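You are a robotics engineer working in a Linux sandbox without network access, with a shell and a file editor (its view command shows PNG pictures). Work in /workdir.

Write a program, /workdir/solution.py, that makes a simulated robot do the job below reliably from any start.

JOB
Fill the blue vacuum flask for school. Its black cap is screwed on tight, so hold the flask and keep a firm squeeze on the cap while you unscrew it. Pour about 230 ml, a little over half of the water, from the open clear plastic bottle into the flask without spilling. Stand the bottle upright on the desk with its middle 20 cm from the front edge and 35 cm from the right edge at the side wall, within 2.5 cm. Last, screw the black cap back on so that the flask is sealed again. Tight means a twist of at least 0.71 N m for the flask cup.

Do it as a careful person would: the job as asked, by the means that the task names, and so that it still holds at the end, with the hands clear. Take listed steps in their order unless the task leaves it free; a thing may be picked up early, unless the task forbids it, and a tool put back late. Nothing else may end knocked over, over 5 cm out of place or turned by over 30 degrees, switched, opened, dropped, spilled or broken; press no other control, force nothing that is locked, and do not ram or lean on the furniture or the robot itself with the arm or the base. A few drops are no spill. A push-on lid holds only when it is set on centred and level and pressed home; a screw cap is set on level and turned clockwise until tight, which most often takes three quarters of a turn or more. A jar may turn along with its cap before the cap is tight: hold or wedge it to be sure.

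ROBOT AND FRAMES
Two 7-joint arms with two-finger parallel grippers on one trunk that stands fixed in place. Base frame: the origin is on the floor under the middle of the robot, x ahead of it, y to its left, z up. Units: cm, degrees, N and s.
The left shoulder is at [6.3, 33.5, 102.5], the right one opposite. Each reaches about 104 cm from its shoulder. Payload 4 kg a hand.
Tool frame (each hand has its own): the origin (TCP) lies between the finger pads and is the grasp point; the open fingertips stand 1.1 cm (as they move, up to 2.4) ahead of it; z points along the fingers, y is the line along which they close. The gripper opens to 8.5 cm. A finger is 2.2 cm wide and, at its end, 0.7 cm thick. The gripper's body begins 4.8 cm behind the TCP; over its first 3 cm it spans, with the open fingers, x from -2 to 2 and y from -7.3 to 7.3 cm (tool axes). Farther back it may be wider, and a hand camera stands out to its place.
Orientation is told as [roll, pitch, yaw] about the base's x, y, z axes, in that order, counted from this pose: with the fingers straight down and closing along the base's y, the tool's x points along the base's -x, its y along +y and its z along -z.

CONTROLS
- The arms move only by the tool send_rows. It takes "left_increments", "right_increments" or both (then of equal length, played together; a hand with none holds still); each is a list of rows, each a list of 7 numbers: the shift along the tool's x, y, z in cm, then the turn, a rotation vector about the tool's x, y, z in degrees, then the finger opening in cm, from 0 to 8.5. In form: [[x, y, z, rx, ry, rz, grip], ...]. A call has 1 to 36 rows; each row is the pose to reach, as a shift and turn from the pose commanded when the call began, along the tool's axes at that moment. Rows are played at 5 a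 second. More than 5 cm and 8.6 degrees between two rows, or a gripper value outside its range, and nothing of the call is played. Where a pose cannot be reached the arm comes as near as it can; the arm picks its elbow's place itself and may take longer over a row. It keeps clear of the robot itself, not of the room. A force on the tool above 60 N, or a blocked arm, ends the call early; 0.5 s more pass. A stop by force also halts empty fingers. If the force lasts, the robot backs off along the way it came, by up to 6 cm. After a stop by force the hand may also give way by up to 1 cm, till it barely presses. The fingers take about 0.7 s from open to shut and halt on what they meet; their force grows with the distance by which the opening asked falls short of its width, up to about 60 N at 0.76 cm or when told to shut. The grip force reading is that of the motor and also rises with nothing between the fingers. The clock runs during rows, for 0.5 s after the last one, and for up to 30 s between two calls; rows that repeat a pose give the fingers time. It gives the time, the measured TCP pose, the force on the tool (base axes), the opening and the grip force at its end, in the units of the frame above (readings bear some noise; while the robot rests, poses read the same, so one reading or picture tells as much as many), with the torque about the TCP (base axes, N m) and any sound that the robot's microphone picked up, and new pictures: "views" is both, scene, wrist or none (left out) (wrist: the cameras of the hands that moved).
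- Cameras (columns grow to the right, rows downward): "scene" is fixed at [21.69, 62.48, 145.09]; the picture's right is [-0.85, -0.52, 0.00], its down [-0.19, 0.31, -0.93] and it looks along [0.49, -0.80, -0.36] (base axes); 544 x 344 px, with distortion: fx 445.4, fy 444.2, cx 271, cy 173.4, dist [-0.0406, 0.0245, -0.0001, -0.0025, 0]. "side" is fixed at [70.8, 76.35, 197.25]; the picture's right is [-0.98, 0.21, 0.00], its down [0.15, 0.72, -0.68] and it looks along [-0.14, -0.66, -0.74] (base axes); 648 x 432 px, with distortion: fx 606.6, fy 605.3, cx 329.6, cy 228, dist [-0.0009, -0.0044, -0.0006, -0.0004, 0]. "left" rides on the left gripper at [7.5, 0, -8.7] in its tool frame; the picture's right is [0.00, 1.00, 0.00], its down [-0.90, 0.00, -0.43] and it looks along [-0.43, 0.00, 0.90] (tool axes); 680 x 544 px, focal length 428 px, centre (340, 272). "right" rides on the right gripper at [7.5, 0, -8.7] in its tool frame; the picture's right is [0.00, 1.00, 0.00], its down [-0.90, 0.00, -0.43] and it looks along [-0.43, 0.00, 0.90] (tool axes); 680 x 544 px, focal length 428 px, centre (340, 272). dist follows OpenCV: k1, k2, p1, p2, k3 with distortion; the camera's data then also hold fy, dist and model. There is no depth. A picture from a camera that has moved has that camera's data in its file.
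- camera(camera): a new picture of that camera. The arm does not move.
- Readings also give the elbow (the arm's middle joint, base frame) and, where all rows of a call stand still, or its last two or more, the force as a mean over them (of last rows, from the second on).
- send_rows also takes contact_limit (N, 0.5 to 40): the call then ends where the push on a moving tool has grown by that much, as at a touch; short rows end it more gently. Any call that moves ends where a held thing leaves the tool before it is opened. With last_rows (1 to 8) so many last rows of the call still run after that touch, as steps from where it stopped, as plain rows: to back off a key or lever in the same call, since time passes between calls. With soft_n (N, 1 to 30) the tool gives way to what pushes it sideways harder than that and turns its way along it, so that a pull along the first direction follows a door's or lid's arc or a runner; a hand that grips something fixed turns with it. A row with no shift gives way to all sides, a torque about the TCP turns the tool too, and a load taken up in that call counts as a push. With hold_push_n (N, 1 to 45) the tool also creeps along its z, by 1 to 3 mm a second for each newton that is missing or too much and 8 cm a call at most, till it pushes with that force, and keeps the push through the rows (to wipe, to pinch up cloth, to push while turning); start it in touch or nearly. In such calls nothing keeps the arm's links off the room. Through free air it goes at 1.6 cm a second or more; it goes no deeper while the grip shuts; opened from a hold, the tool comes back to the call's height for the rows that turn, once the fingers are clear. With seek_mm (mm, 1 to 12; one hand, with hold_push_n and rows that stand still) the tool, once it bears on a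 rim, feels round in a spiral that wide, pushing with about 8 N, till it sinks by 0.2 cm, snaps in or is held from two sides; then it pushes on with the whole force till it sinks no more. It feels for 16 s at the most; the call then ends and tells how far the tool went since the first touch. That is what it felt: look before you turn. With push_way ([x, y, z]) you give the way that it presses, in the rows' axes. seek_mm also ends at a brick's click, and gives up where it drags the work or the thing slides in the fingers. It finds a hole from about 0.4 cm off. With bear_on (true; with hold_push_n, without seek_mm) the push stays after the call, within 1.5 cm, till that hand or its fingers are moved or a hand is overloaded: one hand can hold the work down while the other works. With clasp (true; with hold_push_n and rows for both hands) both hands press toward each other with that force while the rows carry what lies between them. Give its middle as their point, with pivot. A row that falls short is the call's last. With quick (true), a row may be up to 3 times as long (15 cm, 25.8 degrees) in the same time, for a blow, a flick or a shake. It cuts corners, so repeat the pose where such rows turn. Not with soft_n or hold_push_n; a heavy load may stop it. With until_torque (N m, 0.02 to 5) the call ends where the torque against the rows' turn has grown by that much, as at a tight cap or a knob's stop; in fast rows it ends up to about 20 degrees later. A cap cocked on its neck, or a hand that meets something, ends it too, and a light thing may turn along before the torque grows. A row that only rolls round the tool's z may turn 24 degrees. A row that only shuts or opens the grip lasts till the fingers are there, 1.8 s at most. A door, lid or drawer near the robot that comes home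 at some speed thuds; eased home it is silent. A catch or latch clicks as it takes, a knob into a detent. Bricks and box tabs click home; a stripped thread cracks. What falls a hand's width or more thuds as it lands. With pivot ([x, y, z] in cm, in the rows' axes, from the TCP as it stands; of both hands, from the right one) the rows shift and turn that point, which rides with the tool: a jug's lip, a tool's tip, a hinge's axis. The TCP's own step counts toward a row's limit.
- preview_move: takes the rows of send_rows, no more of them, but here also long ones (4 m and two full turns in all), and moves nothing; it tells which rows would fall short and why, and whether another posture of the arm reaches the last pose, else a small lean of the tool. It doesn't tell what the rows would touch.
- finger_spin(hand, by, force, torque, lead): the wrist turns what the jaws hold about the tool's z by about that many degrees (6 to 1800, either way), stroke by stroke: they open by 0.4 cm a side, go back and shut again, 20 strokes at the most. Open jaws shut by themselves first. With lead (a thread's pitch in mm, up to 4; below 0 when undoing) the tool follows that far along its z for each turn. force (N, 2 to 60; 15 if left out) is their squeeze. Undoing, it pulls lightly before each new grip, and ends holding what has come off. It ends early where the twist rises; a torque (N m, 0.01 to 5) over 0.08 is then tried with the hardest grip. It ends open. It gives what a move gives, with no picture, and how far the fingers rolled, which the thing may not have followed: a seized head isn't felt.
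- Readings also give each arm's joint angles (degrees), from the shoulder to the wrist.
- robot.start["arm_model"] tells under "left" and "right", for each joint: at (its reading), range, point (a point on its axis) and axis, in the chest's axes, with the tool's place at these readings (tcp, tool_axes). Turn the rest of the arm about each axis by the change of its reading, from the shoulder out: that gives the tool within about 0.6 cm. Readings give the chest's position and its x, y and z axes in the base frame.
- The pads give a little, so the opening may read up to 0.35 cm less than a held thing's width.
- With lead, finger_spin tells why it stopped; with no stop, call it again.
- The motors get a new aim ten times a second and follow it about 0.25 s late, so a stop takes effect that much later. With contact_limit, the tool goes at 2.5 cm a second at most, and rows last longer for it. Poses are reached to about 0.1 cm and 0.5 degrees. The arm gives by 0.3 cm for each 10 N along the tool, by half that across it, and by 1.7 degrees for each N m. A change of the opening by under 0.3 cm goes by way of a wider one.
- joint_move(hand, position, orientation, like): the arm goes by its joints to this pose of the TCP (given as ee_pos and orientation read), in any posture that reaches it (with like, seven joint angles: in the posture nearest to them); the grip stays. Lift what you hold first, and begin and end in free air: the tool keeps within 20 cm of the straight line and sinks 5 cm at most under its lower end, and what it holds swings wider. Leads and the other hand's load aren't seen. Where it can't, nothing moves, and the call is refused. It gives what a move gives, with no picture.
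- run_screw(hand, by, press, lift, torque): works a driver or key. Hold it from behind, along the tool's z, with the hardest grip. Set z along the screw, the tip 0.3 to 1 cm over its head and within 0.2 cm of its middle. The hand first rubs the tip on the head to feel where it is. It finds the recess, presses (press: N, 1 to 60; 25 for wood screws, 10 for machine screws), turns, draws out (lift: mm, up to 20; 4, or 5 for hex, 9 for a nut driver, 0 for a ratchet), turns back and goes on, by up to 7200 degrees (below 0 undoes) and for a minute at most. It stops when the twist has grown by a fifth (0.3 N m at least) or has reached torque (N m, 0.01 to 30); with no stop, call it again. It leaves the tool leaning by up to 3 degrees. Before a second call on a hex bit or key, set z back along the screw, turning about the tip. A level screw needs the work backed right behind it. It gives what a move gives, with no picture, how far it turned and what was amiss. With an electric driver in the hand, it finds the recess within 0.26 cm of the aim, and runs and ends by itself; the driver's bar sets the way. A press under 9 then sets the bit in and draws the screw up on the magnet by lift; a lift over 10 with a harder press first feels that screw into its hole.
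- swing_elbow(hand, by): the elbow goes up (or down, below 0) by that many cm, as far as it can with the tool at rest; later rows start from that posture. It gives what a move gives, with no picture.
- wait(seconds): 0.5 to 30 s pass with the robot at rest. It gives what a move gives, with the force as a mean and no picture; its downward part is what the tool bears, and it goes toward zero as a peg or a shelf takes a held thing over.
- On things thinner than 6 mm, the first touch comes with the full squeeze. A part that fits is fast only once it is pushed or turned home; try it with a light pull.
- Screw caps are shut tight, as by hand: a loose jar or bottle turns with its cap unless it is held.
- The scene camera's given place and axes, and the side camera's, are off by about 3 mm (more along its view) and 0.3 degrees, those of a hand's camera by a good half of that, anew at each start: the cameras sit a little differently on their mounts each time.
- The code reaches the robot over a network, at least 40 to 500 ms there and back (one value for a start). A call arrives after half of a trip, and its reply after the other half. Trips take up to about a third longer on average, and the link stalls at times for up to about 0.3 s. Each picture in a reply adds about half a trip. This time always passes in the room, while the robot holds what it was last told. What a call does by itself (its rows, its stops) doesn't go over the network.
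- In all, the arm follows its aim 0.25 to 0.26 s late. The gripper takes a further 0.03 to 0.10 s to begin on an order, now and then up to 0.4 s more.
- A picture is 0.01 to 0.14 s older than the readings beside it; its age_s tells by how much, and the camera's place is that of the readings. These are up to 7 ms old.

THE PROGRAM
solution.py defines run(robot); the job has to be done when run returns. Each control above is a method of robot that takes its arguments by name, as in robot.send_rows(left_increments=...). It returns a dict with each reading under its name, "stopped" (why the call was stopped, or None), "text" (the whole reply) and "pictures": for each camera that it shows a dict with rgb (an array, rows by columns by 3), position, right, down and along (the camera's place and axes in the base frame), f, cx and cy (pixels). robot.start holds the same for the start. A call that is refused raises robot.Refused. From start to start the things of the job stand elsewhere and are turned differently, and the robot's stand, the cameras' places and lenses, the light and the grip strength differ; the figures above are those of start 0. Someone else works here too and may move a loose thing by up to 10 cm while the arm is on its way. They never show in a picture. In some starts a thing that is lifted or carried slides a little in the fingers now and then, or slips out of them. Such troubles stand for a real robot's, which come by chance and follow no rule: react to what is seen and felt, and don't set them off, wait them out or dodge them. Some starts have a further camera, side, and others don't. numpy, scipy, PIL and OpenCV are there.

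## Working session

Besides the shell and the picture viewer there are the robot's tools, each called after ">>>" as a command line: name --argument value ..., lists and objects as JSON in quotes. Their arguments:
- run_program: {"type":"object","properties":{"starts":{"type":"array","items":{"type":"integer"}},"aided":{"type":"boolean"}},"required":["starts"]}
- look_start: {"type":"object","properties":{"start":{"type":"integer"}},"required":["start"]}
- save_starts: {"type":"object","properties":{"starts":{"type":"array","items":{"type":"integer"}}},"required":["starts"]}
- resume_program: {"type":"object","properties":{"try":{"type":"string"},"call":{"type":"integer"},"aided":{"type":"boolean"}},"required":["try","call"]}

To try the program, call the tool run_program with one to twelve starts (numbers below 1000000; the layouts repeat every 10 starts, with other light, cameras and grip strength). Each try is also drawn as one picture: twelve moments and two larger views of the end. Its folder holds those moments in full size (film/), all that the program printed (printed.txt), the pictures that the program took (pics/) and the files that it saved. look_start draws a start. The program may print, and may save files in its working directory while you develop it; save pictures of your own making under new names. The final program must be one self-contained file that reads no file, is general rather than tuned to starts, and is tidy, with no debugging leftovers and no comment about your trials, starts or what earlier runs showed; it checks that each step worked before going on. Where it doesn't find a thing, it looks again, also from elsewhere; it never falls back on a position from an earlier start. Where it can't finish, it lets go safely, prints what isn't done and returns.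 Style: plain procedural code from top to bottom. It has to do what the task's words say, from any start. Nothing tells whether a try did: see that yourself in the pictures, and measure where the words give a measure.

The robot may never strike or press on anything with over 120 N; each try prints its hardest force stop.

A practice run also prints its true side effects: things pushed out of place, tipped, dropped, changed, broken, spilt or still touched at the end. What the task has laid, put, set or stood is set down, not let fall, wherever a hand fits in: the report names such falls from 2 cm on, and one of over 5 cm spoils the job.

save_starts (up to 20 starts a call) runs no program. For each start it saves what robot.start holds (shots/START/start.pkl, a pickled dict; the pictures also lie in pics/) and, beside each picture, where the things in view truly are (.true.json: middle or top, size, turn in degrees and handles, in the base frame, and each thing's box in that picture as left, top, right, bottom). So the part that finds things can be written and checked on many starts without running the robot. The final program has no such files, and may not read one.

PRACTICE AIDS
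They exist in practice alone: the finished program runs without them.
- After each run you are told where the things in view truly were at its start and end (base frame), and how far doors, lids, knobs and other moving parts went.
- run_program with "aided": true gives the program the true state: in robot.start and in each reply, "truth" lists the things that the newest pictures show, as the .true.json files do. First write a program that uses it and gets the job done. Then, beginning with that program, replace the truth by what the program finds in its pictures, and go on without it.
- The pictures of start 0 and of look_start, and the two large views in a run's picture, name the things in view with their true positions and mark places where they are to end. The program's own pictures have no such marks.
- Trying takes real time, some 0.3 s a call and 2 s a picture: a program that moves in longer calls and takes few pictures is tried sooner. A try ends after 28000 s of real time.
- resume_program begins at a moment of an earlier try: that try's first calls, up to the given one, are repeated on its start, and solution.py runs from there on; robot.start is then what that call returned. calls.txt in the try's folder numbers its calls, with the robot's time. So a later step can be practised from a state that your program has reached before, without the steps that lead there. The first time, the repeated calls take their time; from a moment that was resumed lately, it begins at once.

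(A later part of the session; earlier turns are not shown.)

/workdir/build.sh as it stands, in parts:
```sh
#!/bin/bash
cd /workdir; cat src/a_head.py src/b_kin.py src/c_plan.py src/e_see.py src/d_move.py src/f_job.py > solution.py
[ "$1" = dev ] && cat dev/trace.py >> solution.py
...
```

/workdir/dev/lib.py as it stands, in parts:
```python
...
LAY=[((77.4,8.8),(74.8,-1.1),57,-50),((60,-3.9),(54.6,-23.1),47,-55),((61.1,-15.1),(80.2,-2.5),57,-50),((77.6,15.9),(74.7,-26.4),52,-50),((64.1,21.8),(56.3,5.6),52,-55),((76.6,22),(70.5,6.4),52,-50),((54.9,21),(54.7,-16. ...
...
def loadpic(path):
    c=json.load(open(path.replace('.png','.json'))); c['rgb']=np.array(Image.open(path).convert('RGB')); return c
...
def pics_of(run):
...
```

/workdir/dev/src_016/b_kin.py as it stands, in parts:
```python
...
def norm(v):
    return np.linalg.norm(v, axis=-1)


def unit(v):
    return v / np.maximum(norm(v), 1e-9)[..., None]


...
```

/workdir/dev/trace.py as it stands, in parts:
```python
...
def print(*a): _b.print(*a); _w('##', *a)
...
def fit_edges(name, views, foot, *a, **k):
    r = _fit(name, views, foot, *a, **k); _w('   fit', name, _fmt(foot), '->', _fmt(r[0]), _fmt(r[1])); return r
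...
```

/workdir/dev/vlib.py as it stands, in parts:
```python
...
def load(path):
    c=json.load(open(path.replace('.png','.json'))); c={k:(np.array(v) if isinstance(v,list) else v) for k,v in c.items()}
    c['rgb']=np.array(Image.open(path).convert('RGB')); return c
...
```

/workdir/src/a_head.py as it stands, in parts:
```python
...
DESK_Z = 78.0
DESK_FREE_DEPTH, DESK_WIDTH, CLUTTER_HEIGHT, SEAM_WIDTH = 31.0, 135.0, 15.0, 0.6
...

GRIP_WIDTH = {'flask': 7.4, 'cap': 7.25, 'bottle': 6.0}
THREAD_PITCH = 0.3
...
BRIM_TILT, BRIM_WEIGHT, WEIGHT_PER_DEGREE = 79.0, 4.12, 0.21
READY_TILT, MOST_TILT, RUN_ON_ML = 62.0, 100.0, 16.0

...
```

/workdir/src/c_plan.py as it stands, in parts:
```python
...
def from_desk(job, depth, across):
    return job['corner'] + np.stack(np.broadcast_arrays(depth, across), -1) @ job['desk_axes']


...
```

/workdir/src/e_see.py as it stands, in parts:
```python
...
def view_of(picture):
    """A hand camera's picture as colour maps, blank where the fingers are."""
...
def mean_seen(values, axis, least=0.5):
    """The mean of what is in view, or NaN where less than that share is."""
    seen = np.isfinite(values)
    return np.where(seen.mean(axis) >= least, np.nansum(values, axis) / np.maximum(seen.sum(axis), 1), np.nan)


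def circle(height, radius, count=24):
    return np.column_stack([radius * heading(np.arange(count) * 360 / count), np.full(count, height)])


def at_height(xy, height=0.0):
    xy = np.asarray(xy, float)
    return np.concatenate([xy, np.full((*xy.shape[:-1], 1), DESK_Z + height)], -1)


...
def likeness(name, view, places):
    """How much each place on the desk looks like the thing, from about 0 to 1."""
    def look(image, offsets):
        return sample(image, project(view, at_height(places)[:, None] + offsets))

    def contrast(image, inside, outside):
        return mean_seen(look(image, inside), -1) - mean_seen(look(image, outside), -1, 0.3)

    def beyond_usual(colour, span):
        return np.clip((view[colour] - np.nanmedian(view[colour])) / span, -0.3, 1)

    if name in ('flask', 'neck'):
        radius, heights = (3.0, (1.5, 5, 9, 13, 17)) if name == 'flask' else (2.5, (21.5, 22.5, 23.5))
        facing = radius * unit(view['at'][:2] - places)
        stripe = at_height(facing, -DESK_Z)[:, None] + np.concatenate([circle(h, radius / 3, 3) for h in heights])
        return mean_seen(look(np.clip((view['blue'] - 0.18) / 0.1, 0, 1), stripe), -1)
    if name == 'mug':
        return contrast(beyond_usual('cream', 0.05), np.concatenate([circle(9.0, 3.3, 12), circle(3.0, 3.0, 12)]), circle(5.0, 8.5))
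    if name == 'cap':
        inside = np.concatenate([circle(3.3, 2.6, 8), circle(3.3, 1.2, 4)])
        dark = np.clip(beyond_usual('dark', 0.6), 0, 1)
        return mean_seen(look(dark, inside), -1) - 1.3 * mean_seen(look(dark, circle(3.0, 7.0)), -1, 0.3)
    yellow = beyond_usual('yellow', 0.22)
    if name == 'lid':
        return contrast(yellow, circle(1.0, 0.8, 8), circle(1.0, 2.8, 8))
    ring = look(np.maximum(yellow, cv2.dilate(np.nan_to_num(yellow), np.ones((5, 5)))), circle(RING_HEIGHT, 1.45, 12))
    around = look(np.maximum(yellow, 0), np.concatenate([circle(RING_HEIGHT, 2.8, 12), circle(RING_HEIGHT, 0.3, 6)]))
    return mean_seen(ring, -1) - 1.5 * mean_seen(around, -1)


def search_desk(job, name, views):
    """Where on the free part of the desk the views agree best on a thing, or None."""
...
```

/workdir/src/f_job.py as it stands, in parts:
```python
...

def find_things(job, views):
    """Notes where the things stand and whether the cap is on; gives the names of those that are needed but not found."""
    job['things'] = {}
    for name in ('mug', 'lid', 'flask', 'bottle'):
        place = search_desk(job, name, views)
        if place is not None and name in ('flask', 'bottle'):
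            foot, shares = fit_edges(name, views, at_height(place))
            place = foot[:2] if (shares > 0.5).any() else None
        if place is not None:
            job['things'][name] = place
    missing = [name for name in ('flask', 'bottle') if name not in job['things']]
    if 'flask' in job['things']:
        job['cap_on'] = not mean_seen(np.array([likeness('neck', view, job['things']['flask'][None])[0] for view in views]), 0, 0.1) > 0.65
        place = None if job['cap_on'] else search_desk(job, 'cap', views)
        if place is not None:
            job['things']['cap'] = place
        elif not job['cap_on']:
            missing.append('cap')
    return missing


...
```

```bash
cd /workdir; grep -n -B9 -A30 "^## Setback" runs/017_start57/trace.txt | cut -c1-250; echo; for s in 52 54 55 57; do echo == $s; grep -n "ring\|fit neck\|fit cap\|PLAN handle" runs/017_start$s/trace.txt | cut -c1-200; done
```

```text
140-[116] 739s move<seal_flask<run L t=281.5 p=[62.78, 40.95, 109.79] F=[-0.3, 0.3, 0.0] T=[-0.01, 0.0, 0.01] g=8.47/0
141-[117] 741s seal_flask<run<run L PIC flask[62.7, 40.9, 90.6]y46t0 bottle[72.1, -15.5, 88.6]y80t0 cup[65.1, 11.3, 81.3]y-5t0
142-   fit neck [62.71, 41.0, 78.0] -> [62.84, 40.93, 78.0] [0.88]
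143-[118] 746s move<fetch_cap<seal_flask L t=285.4 p=[62.0, 9.72, 91.46] F=[-0.2, 0.0, 0.4] T=[0.03, 0.06, -0.01] g=8.47/0 q=[ 20.  39. -17.  80.  31.  54. -66.]
144-[119] 748s recheck<fetch_cap<seal_flask L PIC flask[62.7, 40.9, 90.6]y46t0 bottle[72.1, -15.5, 88.6]y80t0 cup[65.1, 11.3, 81.3]y-5t0
145-   fit cap [65.05, 10.72, 78.0] -> [65.31, 11.35, 78.0] [1.0]
146-[120] 751s move<fetch_cap<seal_flask L t=287.9 p=[65.32, 11.39, 81.98] F=[-0.3, 0.4, 0.4] T=[-0.01, -0.07, 0.0] g=8.47/0
147-[121] 753s set_fingers<grip<fetch_cap L t=289.3 p=[65.31, 11.35, 82.03] F=[0.01, -0.05, 0.13] T=[-0.02, 0.04, 0.02] g=7.24/58
148-[122] 756s move<fetch_cap<seal_flask L t=291.4 p=[65.25, 11.36, 97.53] F=[-1.0, 0.8, 2.8] T=[-0.06, 0.07, -0.02] g=0.0/47 q=[ 16.  39. -19.  70.  28.  63. -58.] ['stopped in row 8 (left hand): the held thing left the tool; the commanded pose is n
149:## Setback: the left hand was stopped: stopped in row 8 (left hand): the held thing left the tool; the commanded pose is now the measured one.
150-[123] 758s set_fingers<withdraw<clear_hands L t=292.4 p=[65.22, 11.29, 97.23] F=[-0.2, -0.3, 0.2] T=[0.01, -0.03, 0.03] g=8.51/1
151-[124] 762s move<withdraw<clear_hands L t=295.2 p=[65.25, 11.26, 117.73] F=[-0.5, 0.5, -0.1] T=[0.01, -0.02, -0.02] g=8.51/0 q=[ 22.  40. -17.  27.  26. 100. -44.]
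152-[125] 763s move<withdraw<clear_hands L t=296.0 p=[65.26, 11.3, 117.69] F=[0.4, -0.1, 0.1] T=[0.0, 0.01, 0.0] g=8.51/0
153-[126] 770s rest<withdraw<clear_hands L t=300.3 p=[40.0, 30.0, 124.95] F=[-0.6, 0.1, -0.1] T=[0.04, 0.0, 0.02] g=8.51/0 q=[  3. -28.   0. 107.  -3.  53.   4.] like=[  3. -28.   0. 107.  -3.  53.   4.]
154-[127] 771s set_fingers<withdraw<clear_hands R t=301.3 p=[62.75, 40.99, 86.17] F=[-0.2, -0.4, 0.3] T=[-0.02, 0.02, 0.0] g=8.5/0
155-[128] 774s move<withdraw<clear_hands R t=302.9 p=[57.42, 32.62, 87.7] F=[0.1, -0.2, -0.6] T=[-0.01, 0.0, 0.03] g=8.5/0
156-[129] 776s move<withdraw<clear_hands R t=305.3 p=[57.44, 32.58, 117.98] F=[-0.2, 1.4, 0.9] T=[0.02, -0.02, -0.03] g=8.5/0 q=[ 44.  40. -13.  50.   3.  35.   7.]
157-[130] 780s rest<withdraw<clear_hands R t=309.0 p=[39.94, -30.03, 124.95] F=[-0.7, -0.3, -0.5] T=[-0.02, 0.01, 0.02] g=8.5/0 q=[  4. -28.   0. 107.  -2.  53.   3.] like=[  3. -28.   0. 107.  -3.  53.   4.]
158-[131] 781s survey<survey<run L PIC flask[62.7, 40.9, 90.6]y46t0 bottle[72.1, -15.5, 88.6]y80t0
159-[132] 783s survey<survey<run R PIC flask[62.7, 40.9, 90.6]y46t0 bottle[72.1, -15.5, 88.6]y80t0
160-[133] 785s move<survey<survey L t=311.2 p=[42.89, 9.05, 125.11] F=[0.0, -0.4, -0.4] T=[0.03, -0.01, -0.01] g=8.51/0
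161-[134] 786s survey<survey<run L PIC flask[62.7, 40.9, 90.6]y46t0 bottle[72.1, -15.5, 88.6]y80t0
162-[135] 790s move<survey<survey L t=314.0 p=[42.04, 50.03, 125.01] F=[0.2, -0.7, -0.8] T=[0.02, 0.03, 0.01] g=8.51/0 q=[ 13. -20.  43.  97. -14.  60.  40.]
163-[136] 791s survey<survey<run L PIC flask[62.7, 40.9, 90.6]y46t0 bottle[72.1, -15.5, 88.6]y80t0
164-[137] 793s move<survey<survey L t=315.8 p=[40.07, 30.04, 124.98] F=[-0.2, -0.4, -0.3] T=[-0.02, 0.0, 0.01] g=8.51/0
165-[138] 795s move<survey<survey R t=317.5 p=[43.08, -9.12, 125.01] F=[-0.4, -0.6, 0.5] T=[-0.02, 0.03, 0.01] g=8.5/0
166-[139] 797s survey<survey<run R PIC flask[62.7, 40.9, 90.6]y46t0 bottle[72.1, -15.5, 88.6]y80t0
167-[140] 800s move<survey<survey R t=319.4 p=[39.9, -29.93, 124.98] F=[-0.2, -0.8, -0.5] T=[-0.02, -0.05, -0.01] g=8.5/0
168-   fit flask [66.19, 42.71, 78.0] -> [62.88, 40.93, 78.0] [0.87, nan, 0.9, 0.77, nan]
169-   fit bottle [71.93, -15.81, 78.0] -> [71.9, -15.57, 78.0] [nan, 0.93, 0.6, nan, 0.94]
170-   SURVEY False [71.93, -15.31] {'mug': [66.26, 59.71], 'lid': [60.89, -25.27], 'flask': [62.88, 40.93], 'bottle': [71.9, -15.57], 'cap': [65.05, 10.72]}
171-   PLAN screw the cap on 10s cost=12.2 hold_yaw=56.2 hold_pitch=4.6 hold_height=8.0 hold_look=36.3 cap_yaw=61.9 cap_pitch=63.4 stroke=72.1 spot_yaw=19.1 spot_bearing=335.7 spot_distance=24.4 spot=[65.  10.7] hand=left
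172-[141] 834s approach<hold_flask<seal_flask R t=335.2 p=[57.35, 32.7, 117.95] F=[0.2, -0.1, 0.1] T=[-0.05, 0.03, -0.03] g=8.5/0 q=[ 40.  42. -26.  46.  21.  41.  -4.] like=[ 40.  43. -28.  46.  22.  41.  -5.]
173-[142] 836s recheck<approach<hold_flask R PIC flask[62.7, 40.9, 90.6]y46t0 bottle[72.1, -15.5, 88.6]y80t0 cup[65.0, 11.3, 81.3]y-9t0
174-   fit flask [62.88, 40.93, 78.0] -> [62.7, 40.6, 78.0] [0.61]
175-[143] 843s move<approach<hold_flask R t=338.7 p=[57.22, 32.27, 86.89] F=[0.9, -0.2, -0.6] T=[-0.02, -0.01, 0.02] g=8.5/0 q=[ 49.  68.   0.  87.   8. -61.  -4.]
176-[144] 844s recheck<approach<hold_flask R PIC flask[62.7, 40.9, 90.6]y46t0 bottle[72.1, -15.5, 88.6]y80t0 cup[65.0, 11.3, 81.3]y-9t0
177-   fit flask [62.7, 40.6, 78.0] -> [62.76, 40.92, 78.0] [0.59, 0.93]
178-[145] 846s move<approach<hold_flask R t=339.7 p=[57.22, 32.68, 86.82] F=[0.3, 0.6, -0.3] T=[-0.01, 0.02, 0.01] g=8.5/0
179-[146] 851s move<approach<hold_flask R t=342.5 p=[62.86, 40.85, 86.0] F=[-0.1, -0.4, -0.8] T=[0.01, -0.01, -0.03] g=8.5/0

== 52
20:   PLAN unscrew the cap 5s cost=20.1 hold_yaw=-45.9 hold_pitch=4.9 hold_height=11.1 hold_look=35.6 cap_yaw=-14.3 cap_pitch=61.9 stroke=77.0 spot_yaw=-48.0 spot_bearing=72.0 spot_distance=23.6 spot=
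72:   PLAN handle the bottle 31s cost=34.5 bottle_yaw=-66.4 bottle_pitch=13.5 bottle_look=38.1 pour_yaw=-69.5 pour_side=-0.4 lift_in=12.0 bow_in=-14.7 goal_yaw=-67.7 lift_out=12.9 bow_out=5.5 hand=lef
78:   ring [80.14, -2.4, 97.9] -> [-0.01, -0.0, 0.01]
82:   ring [80.13, -2.4, 97.9] -> [0.06, -0.02, 0.02]
90:   ring [75.04, -10.19, 106.48] -> [0.01, -0.12, -0.1]
94:   fit neck [61.15, -15.36, 78.0] -> [61.3, -15.32, 78.0] [0.71]
95:   ring [63.84, -14.21, 107.19] -> [0.09, -0.03, 0.05]
131:   PLAN screw the cap on 3s cost=14.9 hold_yaw=-48.5 hold_pitch=11.0 hold_height=8.1 hold_look=39.1 cap_yaw=-10.9 cap_pitch=59.5 stroke=85.0 spot_yaw=-22.7 spot_bearing=238.2 spot_distance=19.8 sp
144:   fit neck [61.34, -15.33, 78.0] -> [61.16, -15.25, 78.0] [0.83]
147:   fit cap [67.83, 6.8, 78.0] -> [68.34, 7.22, 78.0] [0.83]
152:   fit cap [61.34, -15.3, 105.69] -> [61.3, -15.35, 105.78] [0.89]
153:   fit cap [61.34, -15.3, 105.69] -> [61.32, -15.33, 105.69] [0.9]
== 54
20:   PLAN unscrew the cap 10s cost=27.3 hold_yaw=-61.4 hold_pitch=6.6 hold_height=10.5 hold_look=39.9 cap_yaw=82.4 cap_pitch=44.4 stroke=63.1 spot_yaw=68.1 spot_bearing=287.7 spot_distance=22.5 spot=
76:   PLAN handle the bottle 7s cost=15.1 bottle_yaw=-16.5 bottle_pitch=3.1 bottle_look=35.0 pour_yaw=-25.1 pour_side=0.5 lift_in=12.1 bow_in=7.1 goal_yaw=-45.4 lift_out=12.9 bow_out=4.8 hand=right
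82:   ring [56.13, 5.35, 97.9] -> [0.13, 0.09, -0.01]
86:   ring [56.26, 5.44, 97.9] -> [-0.07, 0.02, 0.01]
94:   ring [57.56, 8.41, 106.49] -> [0.41, -0.35, -0.17]
98:   fit neck [63.86, 21.59, 78.0] -> [64.37, 21.49, 78.0] [0.59]
99:   ring [62.2, 19.38, 106.95] -> [0.37, -0.38, 0.06]
135:   PLAN screw the cap on 4s cost=15.0 hold_yaw=16.7 hold_pitch=6.2 hold_height=8.8 hold_look=24.7 cap_yaw=48.2 cap_pitch=49.5 stroke=73.5 spot_yaw=-13.2 spot_bearing=334.2 spot_distance=20.8 spot=
148:   fit neck [64.16, 21.57, 78.0] -> [64.16, 21.61, 78.0] [1.0]
151:   fit cap [70.8, 0.59, 78.0] -> [70.85, 0.02, 78.0] [1.0]
156:   fit cap [64.19, 21.57, 105.87] -> [64.25, 21.69, 105.74] [1.0]
157:   fit cap [64.19, 21.57, 105.87] -> [64.21, 21.65, 105.87] [0.99]
== 55
20:   PLAN unscrew the cap 8s cost=24.1 hold_yaw=13.2 hold_pitch=7.6 hold_height=10.3 hold_look=34.9 cap_yaw=36.7 cap_pitch=50.6 stroke=78.6 spot_yaw=2.8 spot_bearing=137.0 spot_distance=20.8 spot=[61
72:   PLAN handle the bottle 12s cost=12.9 bottle_yaw=-11.5 bottle_pitch=13.9 bottle_look=21.4 pour_yaw=-16.3 pour_side=0.2 lift_in=6.1 bow_in=-7.5 goal_yaw=-47.0 lift_out=10.6 bow_out=-9.5 hand=left
78:   ring [70.36, 6.31, 97.9] -> [-0.21, 0.12, 0.03]
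82:   ring [70.14, 6.43, 97.9] -> [0.22, -0.05, 0.0]
90:   ring [72.73, 7.71, 106.38] -> [-0.06, -0.02, 0.03]
94:   fit neck [76.83, 21.84, 78.0] -> [76.74, 21.6, 78.0] [0.84]
95:   ring [75.98, 18.98, 106.88] -> [-0.1, 0.02, 0.06]
129:   PLAN screw the cap on 3s cost=20.3 hold_yaw=13.0 hold_pitch=13.4 hold_height=10.7 hold_look=34.1 cap_yaw=27.9 cap_pitch=54.9 stroke=46.3 spot_yaw=3.2 spot_bearing=149.4 spot_distance=18.2 spot=
142:   fit neck [76.49, 21.66, 78.0] -> [76.71, 21.49, 78.0] [0.86]
145:   fit cap [60.95, 35.33, 78.0] -> [61.86, 36.23, 78.0] [0.91]
150:   fit cap [76.55, 21.72, 105.95] -> [76.56, 21.62, 105.95] [0.97]
151:   fit cap [76.55, 21.72, 105.95] -> [76.56, 21.61, 105.95] [0.97]
== 57
20:   PLAN unscrew the cap 8s cost=41.2 hold_yaw=64.5 hold_pitch=8.9 hold_height=9.3 hold_look=25.1 cap_yaw=26.6 cap_pitch=76.7 stroke=96.8 spot_yaw=-54.1 spot_bearing=274.2 spot_distance=29.6 spot=[6
70:   PLAN handle the bottle 35s cost=22.3 bottle_yaw=-5.5 bottle_pitch=13.0 bottle_look=18.1 pour_yaw=19.3 pour_side=0.6 lift_in=12.4 bow_in=-2.5 goal_yaw=-36.4 lift_out=10.8 bow_out=6.5 hand=left
76:   ring [74.35, 21.76, 97.9] -> [-0.59, 0.06, 0.35]
80:   ring [73.75, 21.83, 97.9] -> [0.33, -0.04, 0.26]
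88:   ring [67.73, 26.97, 106.38] -> [0.31, 0.05, 0.14]
92:   fit neck [62.91, 40.97, 78.0] -> [63.09, 41.19, 78.0] [0.71]
93:   ring [63.64, 38.05, 106.87] -> [0.29, 0.24, 0.16]
129:   PLAN screw the cap on 8s cost=13.9 hold_yaw=57.5 hold_pitch=8.3 hold_height=8.2 hold_look=34.1 cap_yaw=54.2 cap_pitch=71.5 stroke=86.2 spot_yaw=17.7 spot_bearing=142.7 spot_distance=29.9 spot=[
142:   fit neck [62.71, 41.0, 78.0] -> [62.84, 40.93, 78.0] [0.88]
145:   fit cap [65.05, 10.72, 78.0] -> [65.31, 11.35, 78.0] [1.0]
171:   PLAN screw the cap on 10s cost=12.2 hold_yaw=56.2 hold_pitch=4.6 hold_height=8.0 hold_look=36.3 cap_yaw=61.9 cap_pitch=63.4 stroke=72.1 spot_yaw=19.1 spot_bearing=335.7 spot_distance=24.4 spot=
184:   fit neck [62.74, 40.93, 78.0] -> [62.95, 40.94, 78.0] [0.82]
187:   fit cap [65.05, 10.72, 78.0] -> [65.25, 11.29, 78.0] [1.0]
192:   fit cap [62.73, 40.94, 105.75] -> [62.74, 40.84, 105.92] [0.88]
193:   fit cap [62.73, 40.94, 105.75] -> [62.73, 40.86, 105.75] [0.82]
```

```bash
cd /workdir && awk '/PLAN handle/,/rest<withdraw/' runs/017_start54/trace.txt | cut -c1-200; ls shots/* | head; python3 -c "
import json;d=json.load(open('shots/0/pics/000_side.true.json')) if 0 else None
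import glob
f=glob.glob('shots/0/**/*.true.json',recursive=True)[0]
for t in json.load(open(f)):
    if 'flask' in t['name'] or 'bottle' in t['name']: print(t)
"
```

```text
   PLAN handle the bottle 7s cost=15.1 bottle_yaw=-16.5 bottle_pitch=3.1 bottle_look=35.0 pour_yaw=-25.1 pour_side=0.5 lift_in=12.1 bow_in=7.1 goal_yaw=-45.4 lift_out=12.9 bow_out=4.8 hand=right
[66] 322s approach<move_bottle<run R t=187.0 p=[46.53, 8.35, 118.01] F=[0.7, -0.2, -0.3] T=[-0.02, 0.0, 0.01] g=8.52/0 q=[ 56.  31. -28.  68.  68.  93. -99.] like=[  55.   31.  -30.   68.   70.   95. 
[67] 324s recheck<approach<move_bottle R PIC flask[64.0, 21.7, 90.6]y44t0 bottle[56.3, 5.6, 88.6]y119t0 cup[70.9, 0.0, 81.3]y48t0
   fit bottle [56.12, 5.45, 78.0] -> [56.13, 5.35, 78.0] [0.76]
[68] 326s move<approach<move_bottle R t=189.9 p=[46.45, 8.28, 90.46] F=[-0.1, -0.8, 0.9] T=[0.07, 0.05, 0.0] g=8.52/0
[69] 328s recheck<approach<move_bottle R PIC flask[64.0, 21.7, 90.6]y44t0 bottle[56.3, 5.6, 88.6]y119t0 cup[70.9, 0.0, 81.3]y48t0
   ring [56.13, 5.35, 97.9] -> [0.13, 0.09, -0.01]
[70] 330s move<approach<move_bottle R t=191.4 p=[46.68, 8.33, 90.41] F=[-0.2, -1.0, 0.0] T=[0.03, 0.01, 0.0] g=8.52/0
[71] 332s move<approach<move_bottle R t=193.7 p=[56.24, 5.42, 89.91] F=[0.0, -0.1, 0.5] T=[-0.02, 0.0, -0.04] g=8.52/0
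[72] 335s recheck<move_bottle<run R PIC flask[64.0, 21.7, 90.6]y44t0 bottle[56.3, 5.6, 88.6]y119t0 cup[70.9, 0.0, 81.3]y48t0
   ring [56.26, 5.44, 97.9] -> [-0.07, 0.02, 0.01]
[73] 336s move<move_bottle<run R t=195.2 p=[56.22, 5.44, 89.94] F=[-0.2, 0.3, -0.8] T=[-0.01, 0.0, 0.0] g=8.52/0
[74] 339s set_fingers<grip<move_bottle R t=197.4 p=[56.18, 5.5, 90.06] F=[-0.42, 0.56, 1.83] T=[0.03, 0.11, 0.0] g=5.51/48
[75] 343s move<carry<move_bottle R t=199.4 p=[56.19, 5.56, 102.2] F=[-0.4, -0.2, -4.3] T=[0.01, 0.02, -0.01] g=5.51/48
[76] 346s move<carry<move_bottle R t=200.9 p=[50.6, 10.1, 101.97] F=[0.2, -0.7, -4.5] T=[0.01, 0.02, 0.02] g=5.51/48
[77] 349s move<carry<move_bottle R t=203.1 p=[57.55, 8.36, 102.18] F=[-0.1, -0.3, -4.0] T=[0.0, 0.01, 0.0] g=5.51/48
[78] 351s move<carry<move_bottle R t=204.4 p=[57.56, 8.41, 98.59] F=[0.4, -0.6, -4.1] T=[0.0, 0.0, -0.03] g=5.47/48
[79] 354s pour<move_bottle<run R PIC flask[64.0, 21.7, 90.6]y44t0 bottle[57.6, 8.4, 97.1]y110t2 cup[70.9, 0.0, 81.3]y48t0
   ring [57.56, 8.41, 106.49] -> [0.41, -0.35, -0.17]
[80] 364s tilt_bottle<pour<move_bottle R t=208.0 p=[59.25, 13.03, 103.22] F=[-0.6, 0.1, -3.7] T=[0.16, -0.08, 0.0] g=5.47/48 q=[ 65.  66.  -5.  54.  90.  96. -58.]
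[81] 379s pour<move_bottle<run R t=214.9 p=[59.25, 13.06, 103.24] F=[-0.11, 0.07, -4.29] T=[0.1, -0.04, 0.0] g=5.47/49
[82] 381s aim_lip<pour<move_bottle R PIC flask[64.0, 21.7, 90.6]y44t0 bottle[58.7, 11.8, 102.5]y128t62 cup[70.9, 0.0, 81.3]y48t0
   fit neck [63.86, 21.59, 78.0] -> [64.37, 21.49, 78.0] [0.59]
   ring [62.2, 19.38, 106.95] -> [0.37, -0.38, 0.06]
[83] 384s move<aim_lip<pour R t=216.5 p=[59.79, 12.95, 103.13] F=[0.1, 0.8, -4.1] T=[0.15, -0.1, -0.01] g=5.53/48
[84] 397s tilt_bottle<pour<move_bottle R t=218.4 p=[59.71, 12.71, 104.36] F=[-0.5, -0.8, -3.7] T=[0.13, -0.1, 0.01] g=5.53/49
[85] 508s tilt_bottle<pour<move_bottle R t=225.7 p=[59.71, 12.66, 105.73] F=[-0.1, 0.0, -3.3] T=[0.12, -0.04, -0.01] g=5.53/48 q=[ 64.  65.  -5.  53.  92.  96. -31.]
[86] 575s tilt_bottle<pour<move_bottle R t=228.3 p=[59.71, 12.7, 106.02] F=[0.2, -0.1, -2.3] T=[0.1, -0.03, 0.03] g=5.47/48
[87] 600s pour<move_bottle<run R t=230.8 p=[59.71, 12.7, 106.03] F=[0.04, -0.08, -2.43] T=[0.06, -0.04, 0.01] g=5.47/48
[88] 613s tilt_bottle<pour<move_bottle R t=232.2 p=[59.62, 12.72, 106.07] F=[-0.7, -0.1, -3.0] T=[0.07, -0.03, 0.0] g=5.47/48
[89] 637s pour<move_bottle<run R t=234.8 p=[59.63, 12.73, 106.14] F=[-0.01, -0.09, -2.31] T=[0.07, -0.05, 0.03] g=5.51/47
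[90] 645s tilt_bottle<pour<move_bottle R t=235.8 p=[59.73, 12.61, 106.17] F=[0.0, -0.5, -1.1] T=[0.08, -0.05, 0.05] g=5.49/48
[91] 667s pour<move_bottle<run R t=238.4 p=[59.67, 12.71, 106.18] F=[-0.03, -0.18, -2.02] T=[0.09, -0.05, -0.05] g=5.49/47
[92] 682s tilt_bottle<pour<move_bottle R t=240.5 p=[59.88, 12.84, 103.11] F=[0.3, -0.7, -1.7] T=[0.11, -0.06, 0.01] g=5.51/47
[93] 689s pour<move_bottle<run R t=246.3 p=[59.87, 12.84, 103.14] F=[0.0, -0.07, -2.02] T=[0.08, -0.04, 0.05] g=5.49/48
## 231 ml are in the flask.
[94] 693s tilt_bottle<pour<move_bottle R t=248.9 p=[57.77, 8.43, 98.67] F=[0.3, -0.3, -3.4] T=[0.0, 0.01, 0.05] g=5.49/47 q=[  62.   62.   -8.   72.   92.   94. -134.]
[95] 695s move<carry<move_bottle R t=250.2 p=[57.65, 8.51, 102.8] F=[0.7, 0.3, -1.9] T=[0.02, -0.05, -0.03] g=5.49/48
[96] 698s move<carry<move_bottle R t=252.4 p=[69.1, -3.65, 102.93] F=[0.4, 0.8, -1.9] T=[0.0, -0.02, -0.02] g=5.49/47
[97] 703s move<carry<move_bottle R t=254.8 p=[71.82, -20.42, 102.95] F=[-0.6, 0.4, -2.1] T=[0.01, 0.04, 0.01] g=5.49/47
[98] 706s move<set_down<move_bottle R t=256.6 p=[71.65, -20.27, 93.47] F=[-0.7, 1.0, -2.3] T=[0.01, 0.04, -0.02] g=5.49/47
[99] 710s lower<set_down<move_bottle R t=259.2 p=[71.75, -20.41, 90.25] F=[0.3, 0.5, -0.2] T=[-0.05, -0.01, -0.03] g=5.49/47 q=[  38.   68.    0.   79.   94.   84. -147.] ["stopped in row 9 (right han
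[100] 712s set_fingers<set_down<move_bottle R t=260.5 p=[71.74, -20.51, 90.26] F=[-0.7, 0.3, 0.4] T=[-0.01, 0.0, 0.04] g=8.49/0
[101] 714s move<withdraw<clear_hands R t=262.6 p=[64.65, -13.32, 90.82] F=[0.7, 0.1, -0.2] T=[0.0, -0.05, -0.01] g=8.49/0
[102] 716s move<withdraw<clear_hands R t=265.0 p=[64.91, -13.45, 118.17] F=[0.7, 0.8, 0.0] T=[0.01, -0.01, 0.01] g=8.49/0
[103] 722s rest<withdraw<clear_hands R t=270.9 p=[39.94, -30.03, 124.99] F=[0.0, 0.0, -0.2] T=[0.01, 0.02, -0.03] g=8.49/0 q=[  3. -28.   0. 107.  -3.  53.   4.] like=[  3. -28.   0. 107.  -3.  53.   
shots/0:
pics
start.pkl

shots/1:
pics
start.pkl

shots/10:
picsTraceback (most recent call last):
  File "<string>", line 6, in <module>
    if 'flask' in t['name'] or 'bottle' in t['name']: print(t)
                  ~^^^^^^^^
TypeError: string indices must be integers, not 'str'
```

```bash
cd /workdir && python3 -c "
import json,glob
f=sorted(glob.glob('shots/0/**/*side.true.json',recursive=True))[0]
d=json.load(open(f)); print(d.keys())
for t in [v for v in d.values() if isinstance(v,list)][0]:
    if 'flask' in t['name'] or 'bottle' in t['name']: print(t)
"; for s in 52 54 55 57; do grep "set_fingers<grip" runs/017_start$s/trace.txt | sed 's/.*<grip<//; s/t=.*g=/ /' | tr '\n' ';'; echo; grep "pour<move_bottle<run . t" runs/017_start$s/trace.txt | sed 's/.*F=\[.*, \(.*\)\] T.*/\1/' | tr '\n' ' '; echo; done; cat runs/017_start57/printed.txt | tail -5; head -3 runs/017_start57/calls.txt | cut -c1-200
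```

```text
dict_keys(['time_s', 'things'])
{'name': 'vacuum flask', 'centre': [77.4, 8.8, 90.6], 'size': [7.6, 7.6, 25.3], 'yaw': 146.0, 'tilt': 0, 'foot_top_z': [78.0, 103.3], 'box': [206, 327, 254, 394]}
{'name': 'water bottle', 'centre': [74.8, -1.1, 88.6], 'size': [6.4, 6.4, 21.3], 'yaw': -179.0, 'tilt': 0, 'foot_top_z': [78.0, 99.3], 'box': [224, 277, 257, 348]}
hold_flask R  7.29/50;move_bottle L  5.65/44;hold_flask R  7.33/50;fetch_cap L  7.37/50;
-4.16 -2.4 -2.31 -1.93 -1.89 
hold_flask L  7.35/55;move_bottle R  5.51/48;hold_flask R  7.28/56;fetch_cap L  7.37/57;
-4.29 -2.43 -2.31 -2.02 -2.02 
hold_flask R  7.44/47;move_bottle L  5.8/47;hold_flask R  7.44/48;fetch_cap L  7.35/48;
-4.08 -2.41 -1.9 -1.95 
hold_flask R  7.38/58;move_bottle L  5.72/52;hold_flask R  7.42/59;fetch_cap L  7.24/58;hold_flask R  7.43/59;fetch_cap L  7.26/58;
-4.17 -2.39 -2.11 -1.96 -1.97 
224 ml are in the flask.
Setback: the left hand was stopped: stopped in row 8 (left hand): the held thing left the tool; the commanded pose is now the measured one.
The cap is tight after 352 degrees, with 1.00 N m.
The job is done.
real 1068
1 0.8 s send_rows
2 1.6 s send_rows
3 10.6 s joint_move
```

View /workdir/runs/017_start57/film.png

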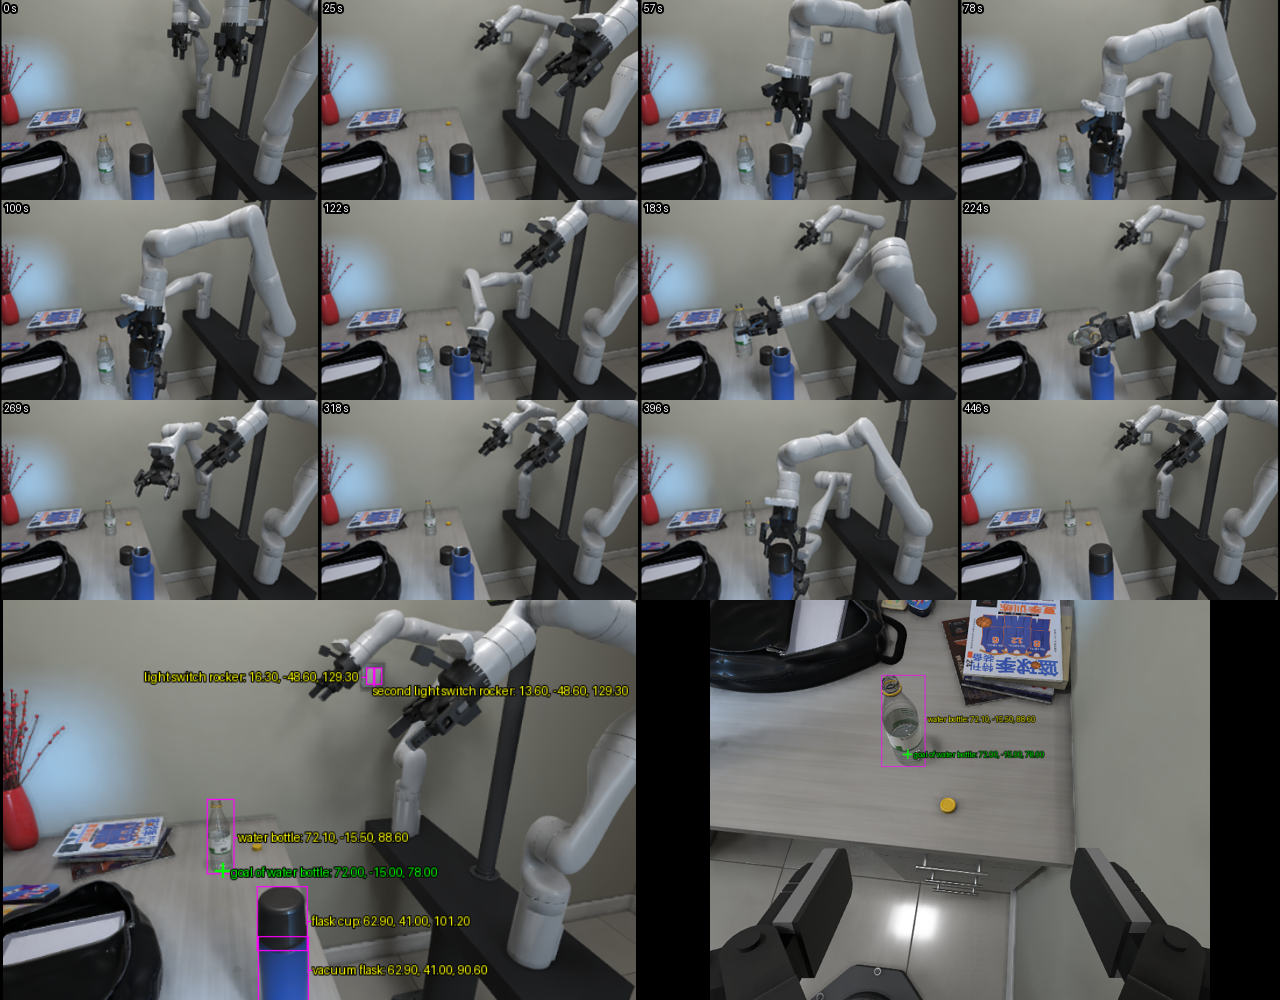

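```bash
cd /workdir && cat >> dev/lib.py <<'EOF'
def surveys(pattern):
    for run in sorted(glob.glob(pattern)):
        s=int(run.split('start')[1]); cur=[]; last={}
        P=pics_of(run)+[('end',None,{})]
        groups=[]
        for who,f,tr in P:
            if who.startswith('survey'): cur.append((f,tr))
            elif cur: groups.append(cur); cur=[]
            if cur and len(cur)==5 and 0: pass
        for g in groups:
            tr={}
            for f,t in g: tr.update(t)
            later=[t['cup'] for w,f,t in P if f and f>g[-1][0] and 'cup' in t]
            if 'cup' not in tr and later: tr['cup']=later[0]
            yield s,[f for f,_ in g][:5],tr
EOF
cat > dev/t_sv.py <<'EOF'
exec(open('/workdir/dev/lib.py').read())
def scores(job,name,views):
    step = 0.5 if name in ('bottle', 'lid') else 1.0
    places = from_desk(job, *np.meshgrid(np.arange(1, DESK_FREE_DEPTH + 3, step), np.arange(2, DESK_WIDTH, step))).reshape(-1, 2)
    if name == 'cap':
        places = places[np.min([norm(places - job['things'][other]) for other in ('flask', 'mug') if other in job['things']], 0) > 6]
    votes = np.array([likeness(name, view, places) for view in views])
    mean = np.nansum(votes, 0) / np.maximum(np.isfinite(votes).sum(0), 2)
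    score = (mean + np.sort(np.nan_to_num(votes), 0)[-2]) / 2
    b=places[np.argmax(score)]
    return score.max(), score[norm(places-b)>8].max()
for s,fs,tr in surveys(sys.argv[1]):
    V=[view_of(loadpic(f)) for f in fs]; _,_,x0,y0=LAY[s%10]
    job={'corner':np.array([x0,y0],float),'desk_axes':np.eye(2),'things':{'flask':tr['flask'][0][:2]}}
    m=search_desk(job,'mug',V)
    if m is not None: job['things']['mug']=m
    o=f'{s} mug {scores(job,"mug",V)[0]:.2f}'
    for n,k in (('flask','flask'),('bottle','bottle'),('cap','cup')):
        if k not in tr or (n=='cap' and tr[k][0][2]>90): continue
        p=search_desk(job,n,V); t=tr[k][0][:2]; a,b=scores(job,n,V)
        if p is None: o+=f' | {n} NONE {a:.2f}'; continue
        ft,sh=fit_edges(n,V,at_height(p)); o+=f' | {n} {a:.2f}/{b:.2f} {norm(p-t):.1f}>{norm(ft[:2]-t):.2f} sh{np.nanmax(sh):.2f}'
    print(o,flush=True)
EOF
python3 dev/t_sv.py 'runs/01[67]*'
```

```text
40 mug 0.82 | flask 0.99/0.47 0.6>0.09 sh1.00 | bottle 0.95/0.25 0.3>0.22 sh0.94
40 mug 0.83 | flask 0.99/0.70 1.6>0.01 sh1.00 | bottle 0.94/0.25 0.3>0.19 sh0.95 | cap 0.92/0.33 0.6>0.14 sh1.00
40 mug 0.83 | flask 0.99/0.70 1.6>0.01 sh1.00 | bottle 0.92/0.24 0.4>0.34 sh0.96 | cap 0.92/0.31 0.6>0.18 sh1.00
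40 mug 0.82 | flask 0.98/0.48 0.7>0.06 sh1.00 | bottle 0.91/0.27 0.4>0.32 sh0.95
41 mug 0.95 | flask 0.88/0.18 1.0>0.06 sh1.00 | bottle 0.87/0.26 0.1>0.11 sh0.87
41 mug 0.97 | flask 0.91/0.54 3.0>0.08 sh1.00 | bottle 0.87/0.25 0.1>0.05 sh0.93 | cap 0.89/0.28 0.4>0.09 sh1.00
41 mug 0.96 | flask 0.92/0.53 3.0>0.10 sh1.00 | bottle 0.83/0.25 0.3>0.10 sh0.89 | cap 0.90/0.32 0.4>0.11 sh1.00
41 mug 0.96 | flask 0.88/0.18 1.0>0.00 sh1.00 | bottle 0.79/0.26 0.3>0.08 sh0.85
43 mug 0.71 | flask 0.96/0.45 0.4>0.29 sh1.00 | bottle 0.87/0.18 0.4>0.33 sh0.97
43 mug 0.71 | flask 0.97/0.63 2.7>0.28 sh1.00 | bottle 0.87/0.19 0.2>0.34 sh0.95 | cap 0.94/0.37 1.3>0.21 sh1.00
43 mug 0.71 | flask 0.98/0.64 2.7>0.28 sh1.00 | bottle 0.88/0.18 0.2>0.34 sh0.96 | cap 0.94/0.38 1.3>0.21 sh1.00
43 mug 0.70 | flask 0.97/0.61 2.7>0.31 sh1.00 | bottle 0.89/0.18 0.5>0.40 sh0.88 | cap 0.93/0.27 1.3>0.22 sh1.00
43 mug 0.72 | flask 0.96/0.47 0.5>0.31 sh1.00 | bottle 0.89/0.20 0.5>0.41 sh0.93
46 mug 0.89 | flask 0.80/0.13 0.9>0.01 sh0.99 | bottle 0.85/0.24 0.3>0.28 sh0.91
46 mug 0.90 | flask 0.80/0.47 2.4>0.03 sh1.00 | bottle 0.83/0.22 0.3>0.25 sh0.90 | cap 0.86/0.32 0.3>0.11 sh1.00
52 mug 0.99 | flask 0.93/0.30 0.9>0.14 sh1.00 | bottle 0.96/0.21 0.2>0.22 sh0.97
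52 mug 0.99 | flask 0.93/0.60 1.1>0.17 sh1.00 | bottle 0.95/0.20 0.2>0.22 sh0.97 | cap 0.98/0.39 0.4>0.17 sh1.00
52 mug 0.99 | flask 0.93/0.28 2.9>0.15 sh1.00 | bottle 0.87/0.20 0.2>0.16 sh0.98 | cap 0.98/0.39 0.4>0.16 sh1.00
52 mug 0.99 | flask 0.88/0.36 1.7>0.09 sh1.00 | bottle 0.87/0.20 0.2>0.17 sh0.97
54 mug 0.71 | flask 0.86/0.26 1.2>0.17 sh1.00 | bottle 0.89/0.17 0.3>0.21 sh0.93
54 mug 0.71 | flask 0.88/0.52 1.0>0.18 sh1.00 | bottle 0.90/0.18 0.3>0.23 sh0.95 | cap 0.92/0.30 0.1>0.19 sh1.00
54 mug 0.71 | flask 0.87/0.52 1.0>0.16 sh1.00 | bottle 0.85/0.16 0.3>0.14 sh0.97 | cap 0.93/0.29 0.1>0.18 sh1.00
54 mug 0.70 | flask 0.86/0.27 1.5>0.18 sh1.00 | bottle 0.86/0.17 0.3>0.13 sh0.97
55 mug 0.74 | flask 0.99/0.51 0.4>0.19 sh1.00 | bottle 0.96/0.20 0.4>0.20 sh0.96
55 mug 0.73 | flask 0.99/0.78 0.4>0.23 sh1.00 | bottle 0.96/0.22 0.4>0.21 sh0.95 | cap 0.93/0.29 0.9>0.18 sh1.00
55 mug 0.73 | flask 0.99/0.50 3.6>0.22 sh1.00 | bottle 0.89/0.21 0.3>0.29 sh0.96 | cap 0.93/0.35 0.9>0.21 sh1.00
55 mug 0.73 | flask 0.99/0.51 0.5>0.22 sh1.00 | bottle 0.89/0.22 0.3>0.28 sh0.95
57 mug 0.72 | flask 0.93/0.31 1.0>0.18 sh0.91 | bottle 0.98/0.31 0.4>0.32 sh0.96
57 mug 0.74 | flask 0.99/0.54 3.9>0.21 sh0.90 | bottle 0.98/0.28 0.4>0.30 sh0.97 | cap 0.96/0.27 0.9>0.26 sh1.00
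57 mug 0.74 | flask 0.99/0.54 3.9>0.19 sh0.90 | bottle 0.94/0.28 0.1>0.20 sh0.94 | cap 0.95/0.27 0.3>0.23 sh1.00
57 mug 0.75 | flask 0.99/0.54 3.9>0.18 sh0.90 | bottle 0.93/0.29 0.1>0.21 sh0.94 | cap 0.95/0.27 0.3>0.30 sh1.00
57 mug 0.73 | flask 0.93/0.31 1.0>0.12 sh0.91 | bottle 0.93/0.29 0.1>0.16 sh0.93
```

```bash
cd /workdir && python3 - <<'EOF'
def sub(path, old, new, count=1):
    s=open(path).read(); assert s.count(old)>=1,(path,old); open(path,'w').write(s.replace(old,new,count))
def cut(path, a, b, new):
    s=open(path).read(); i=s.index(a); j=s.index(b,i) if b else len(s); open(path,'w').write(s[:i]+new+s[j:])
cut('src/e_see.py',"    if name in ('flask', 'neck'):","    if name == 'mug':",'''    def blue_stripe(radius, heights):
        facing = at_height(radius * unit(view['at'][:2] - places), -DESK_Z)[:, None]
        stripe = facing + np.concatenate([circle(height, 0.9, 3) for height in heights])
        return mean_seen(look(np.clip((view['blue'] - 0.18) / 0.1, 0, 1), stripe), -1)

    if name == 'flask':
        return blue_stripe(3.0, (1.5, 5, 9, 13, 17)) - 0.3 * np.nan_to_num(blue_stripe(4.8, (0,)))
    if name == 'neck':
        return blue_stripe(2.5, (21.5, 22.5, 23.5))
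''')
cut('src/f_job.py',"def find_things","def survey",'''def find_things(job, views):
    """Notes where the things stand and whether the cap is on; gives the names of those that are needed but not found."""
    job['things'], missing = {}, []
    for name in ('mug', 'lid', 'flask', 'bottle', 'cap'):
        if name == 'cap' and (missing or job['cap_on']):
            break
        place = search_desk(job, name, views)
        if place is not None and name in GRIP_WIDTH:
            foot, shares = fit_edges(name, views, at_height(place))
            place = foot[:2] if (shares > 0.5).any() else None
        if place is not None:
            job['things'][name] = place
        elif name in GRIP_WIDTH:
            missing.append(name)
        if place is not None and name == 'flask':
            job['cap_on'] = not mean_seen(np.array([likeness('neck', view, place[None])[0] for view in views]), 0, 0.1) > 0.65
    return missing


''')
sub('src/a_head.py',"'bottle': 6.0}","'bottle': 5.7}")
sub('src/a_head.py',"62.0, 100.0, 16.0","62.0, 100.0, 11.0")
EOF
python3 dev/t_sv.py 'runs/01[67]*' | cut -d'|' -f1,2 | tr '\n' ';'; ./build.sh dev
```

```text
40 mug 0.82 | flask 0.99/0.28 0.6>0.09 sh1.00 ;40 mug 0.83 | flask 0.99/0.50 0.7>0.01 sh1.00 ;40 mug 0.83 | flask 0.99/0.49 0.7>0.01 sh1.00 ;40 mug 0.82 | flask 0.99/0.28 0.7>0.06 sh1.00 ;41 mug 0.95 | flask 0.87/0.12 1.0>0.06 sh1.00 ;41 mug 0.97 | flask 0.88/0.39 1.0>0.08 sh1.00 ;41 mug 0.96 | flask 0.88/0.38 1.0>0.10 sh1.00 ;41 mug 0.96 | flask 0.87/0.13 1.0>0.00 sh1.00 ;43 mug 0.71 | flask 0.96/0.28 0.4>0.29 sh1.00 ;43 mug 0.71 | flask 0.97/0.52 0.4>0.28 sh1.00 ;43 mug 0.71 | flask 0.97/0.52 0.4>0.28 sh1.00 ;43 mug 0.70 | flask 0.97/0.52 0.4>0.31 sh1.00 ;43 mug 0.72 | flask 0.97/0.26 0.5>0.31 sh1.00 ;46 mug 0.89 | flask 0.80/0.11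 0.1>0.01 sh0.99 ;46 mug 0.90 | flask 0.80/0.35 2.4>0.03 sh1.00 ;52 mug 0.99 | flask 0.93/0.12 0.9>0.14 sh1.00 ;52 mug 0.99 | flask 0.93/0.42 0.8>0.17 sh1.00 ;52 mug 0.99 | flask 0.93/0.39 0.8>0.15 sh1.00 ;52 mug 0.99 | flask 0.91/0.14 0.8>0.09 sh1.00 ;54 mug 0.71 | flask 0.87/0.11 0.2>0.17 sh1.00 ;54 mug 0.71 | flask 0.87/0.44 0.3>0.18 sh1.00 ;54 mug 0.71 | flask 0.87/0.43 0.3>0.16 sh1.00 ;54 mug 0.70 | flask 0.86/0.18 0.5>0.18 sh1.00 ;55 mug 0.74 | flask 0.99/0.29 0.4>0.19 sh1.00 ;55 mug 0.73 | flask 0.99/0.57 0.4>0.23 sh1.00 ;55 mug 0.73 | flask 0.99/0.56 0.4>0.22 sh1.00 ;55 mug 0.73 | flask 0.99/0.29 0.5>0.22 sh1.00 ;57 mug 0.72 | flask 0.93/0.17 1.0>0.18 sh0.91 ;57 mug 0.74 | flask 0.93/0.47 1.0>0.21 sh0.90 ;57 mug 0.74 | flask 0.93/0.45 1.0>0.19 sh0.90 ;57 mug 0.75 | flask 0.93/0.40 1.7>0.18 sh0.90 ;57 mug 0.73 | flask 0.93/0.18 1.0>0.12 sh0.91 ;1209 solution.py
```

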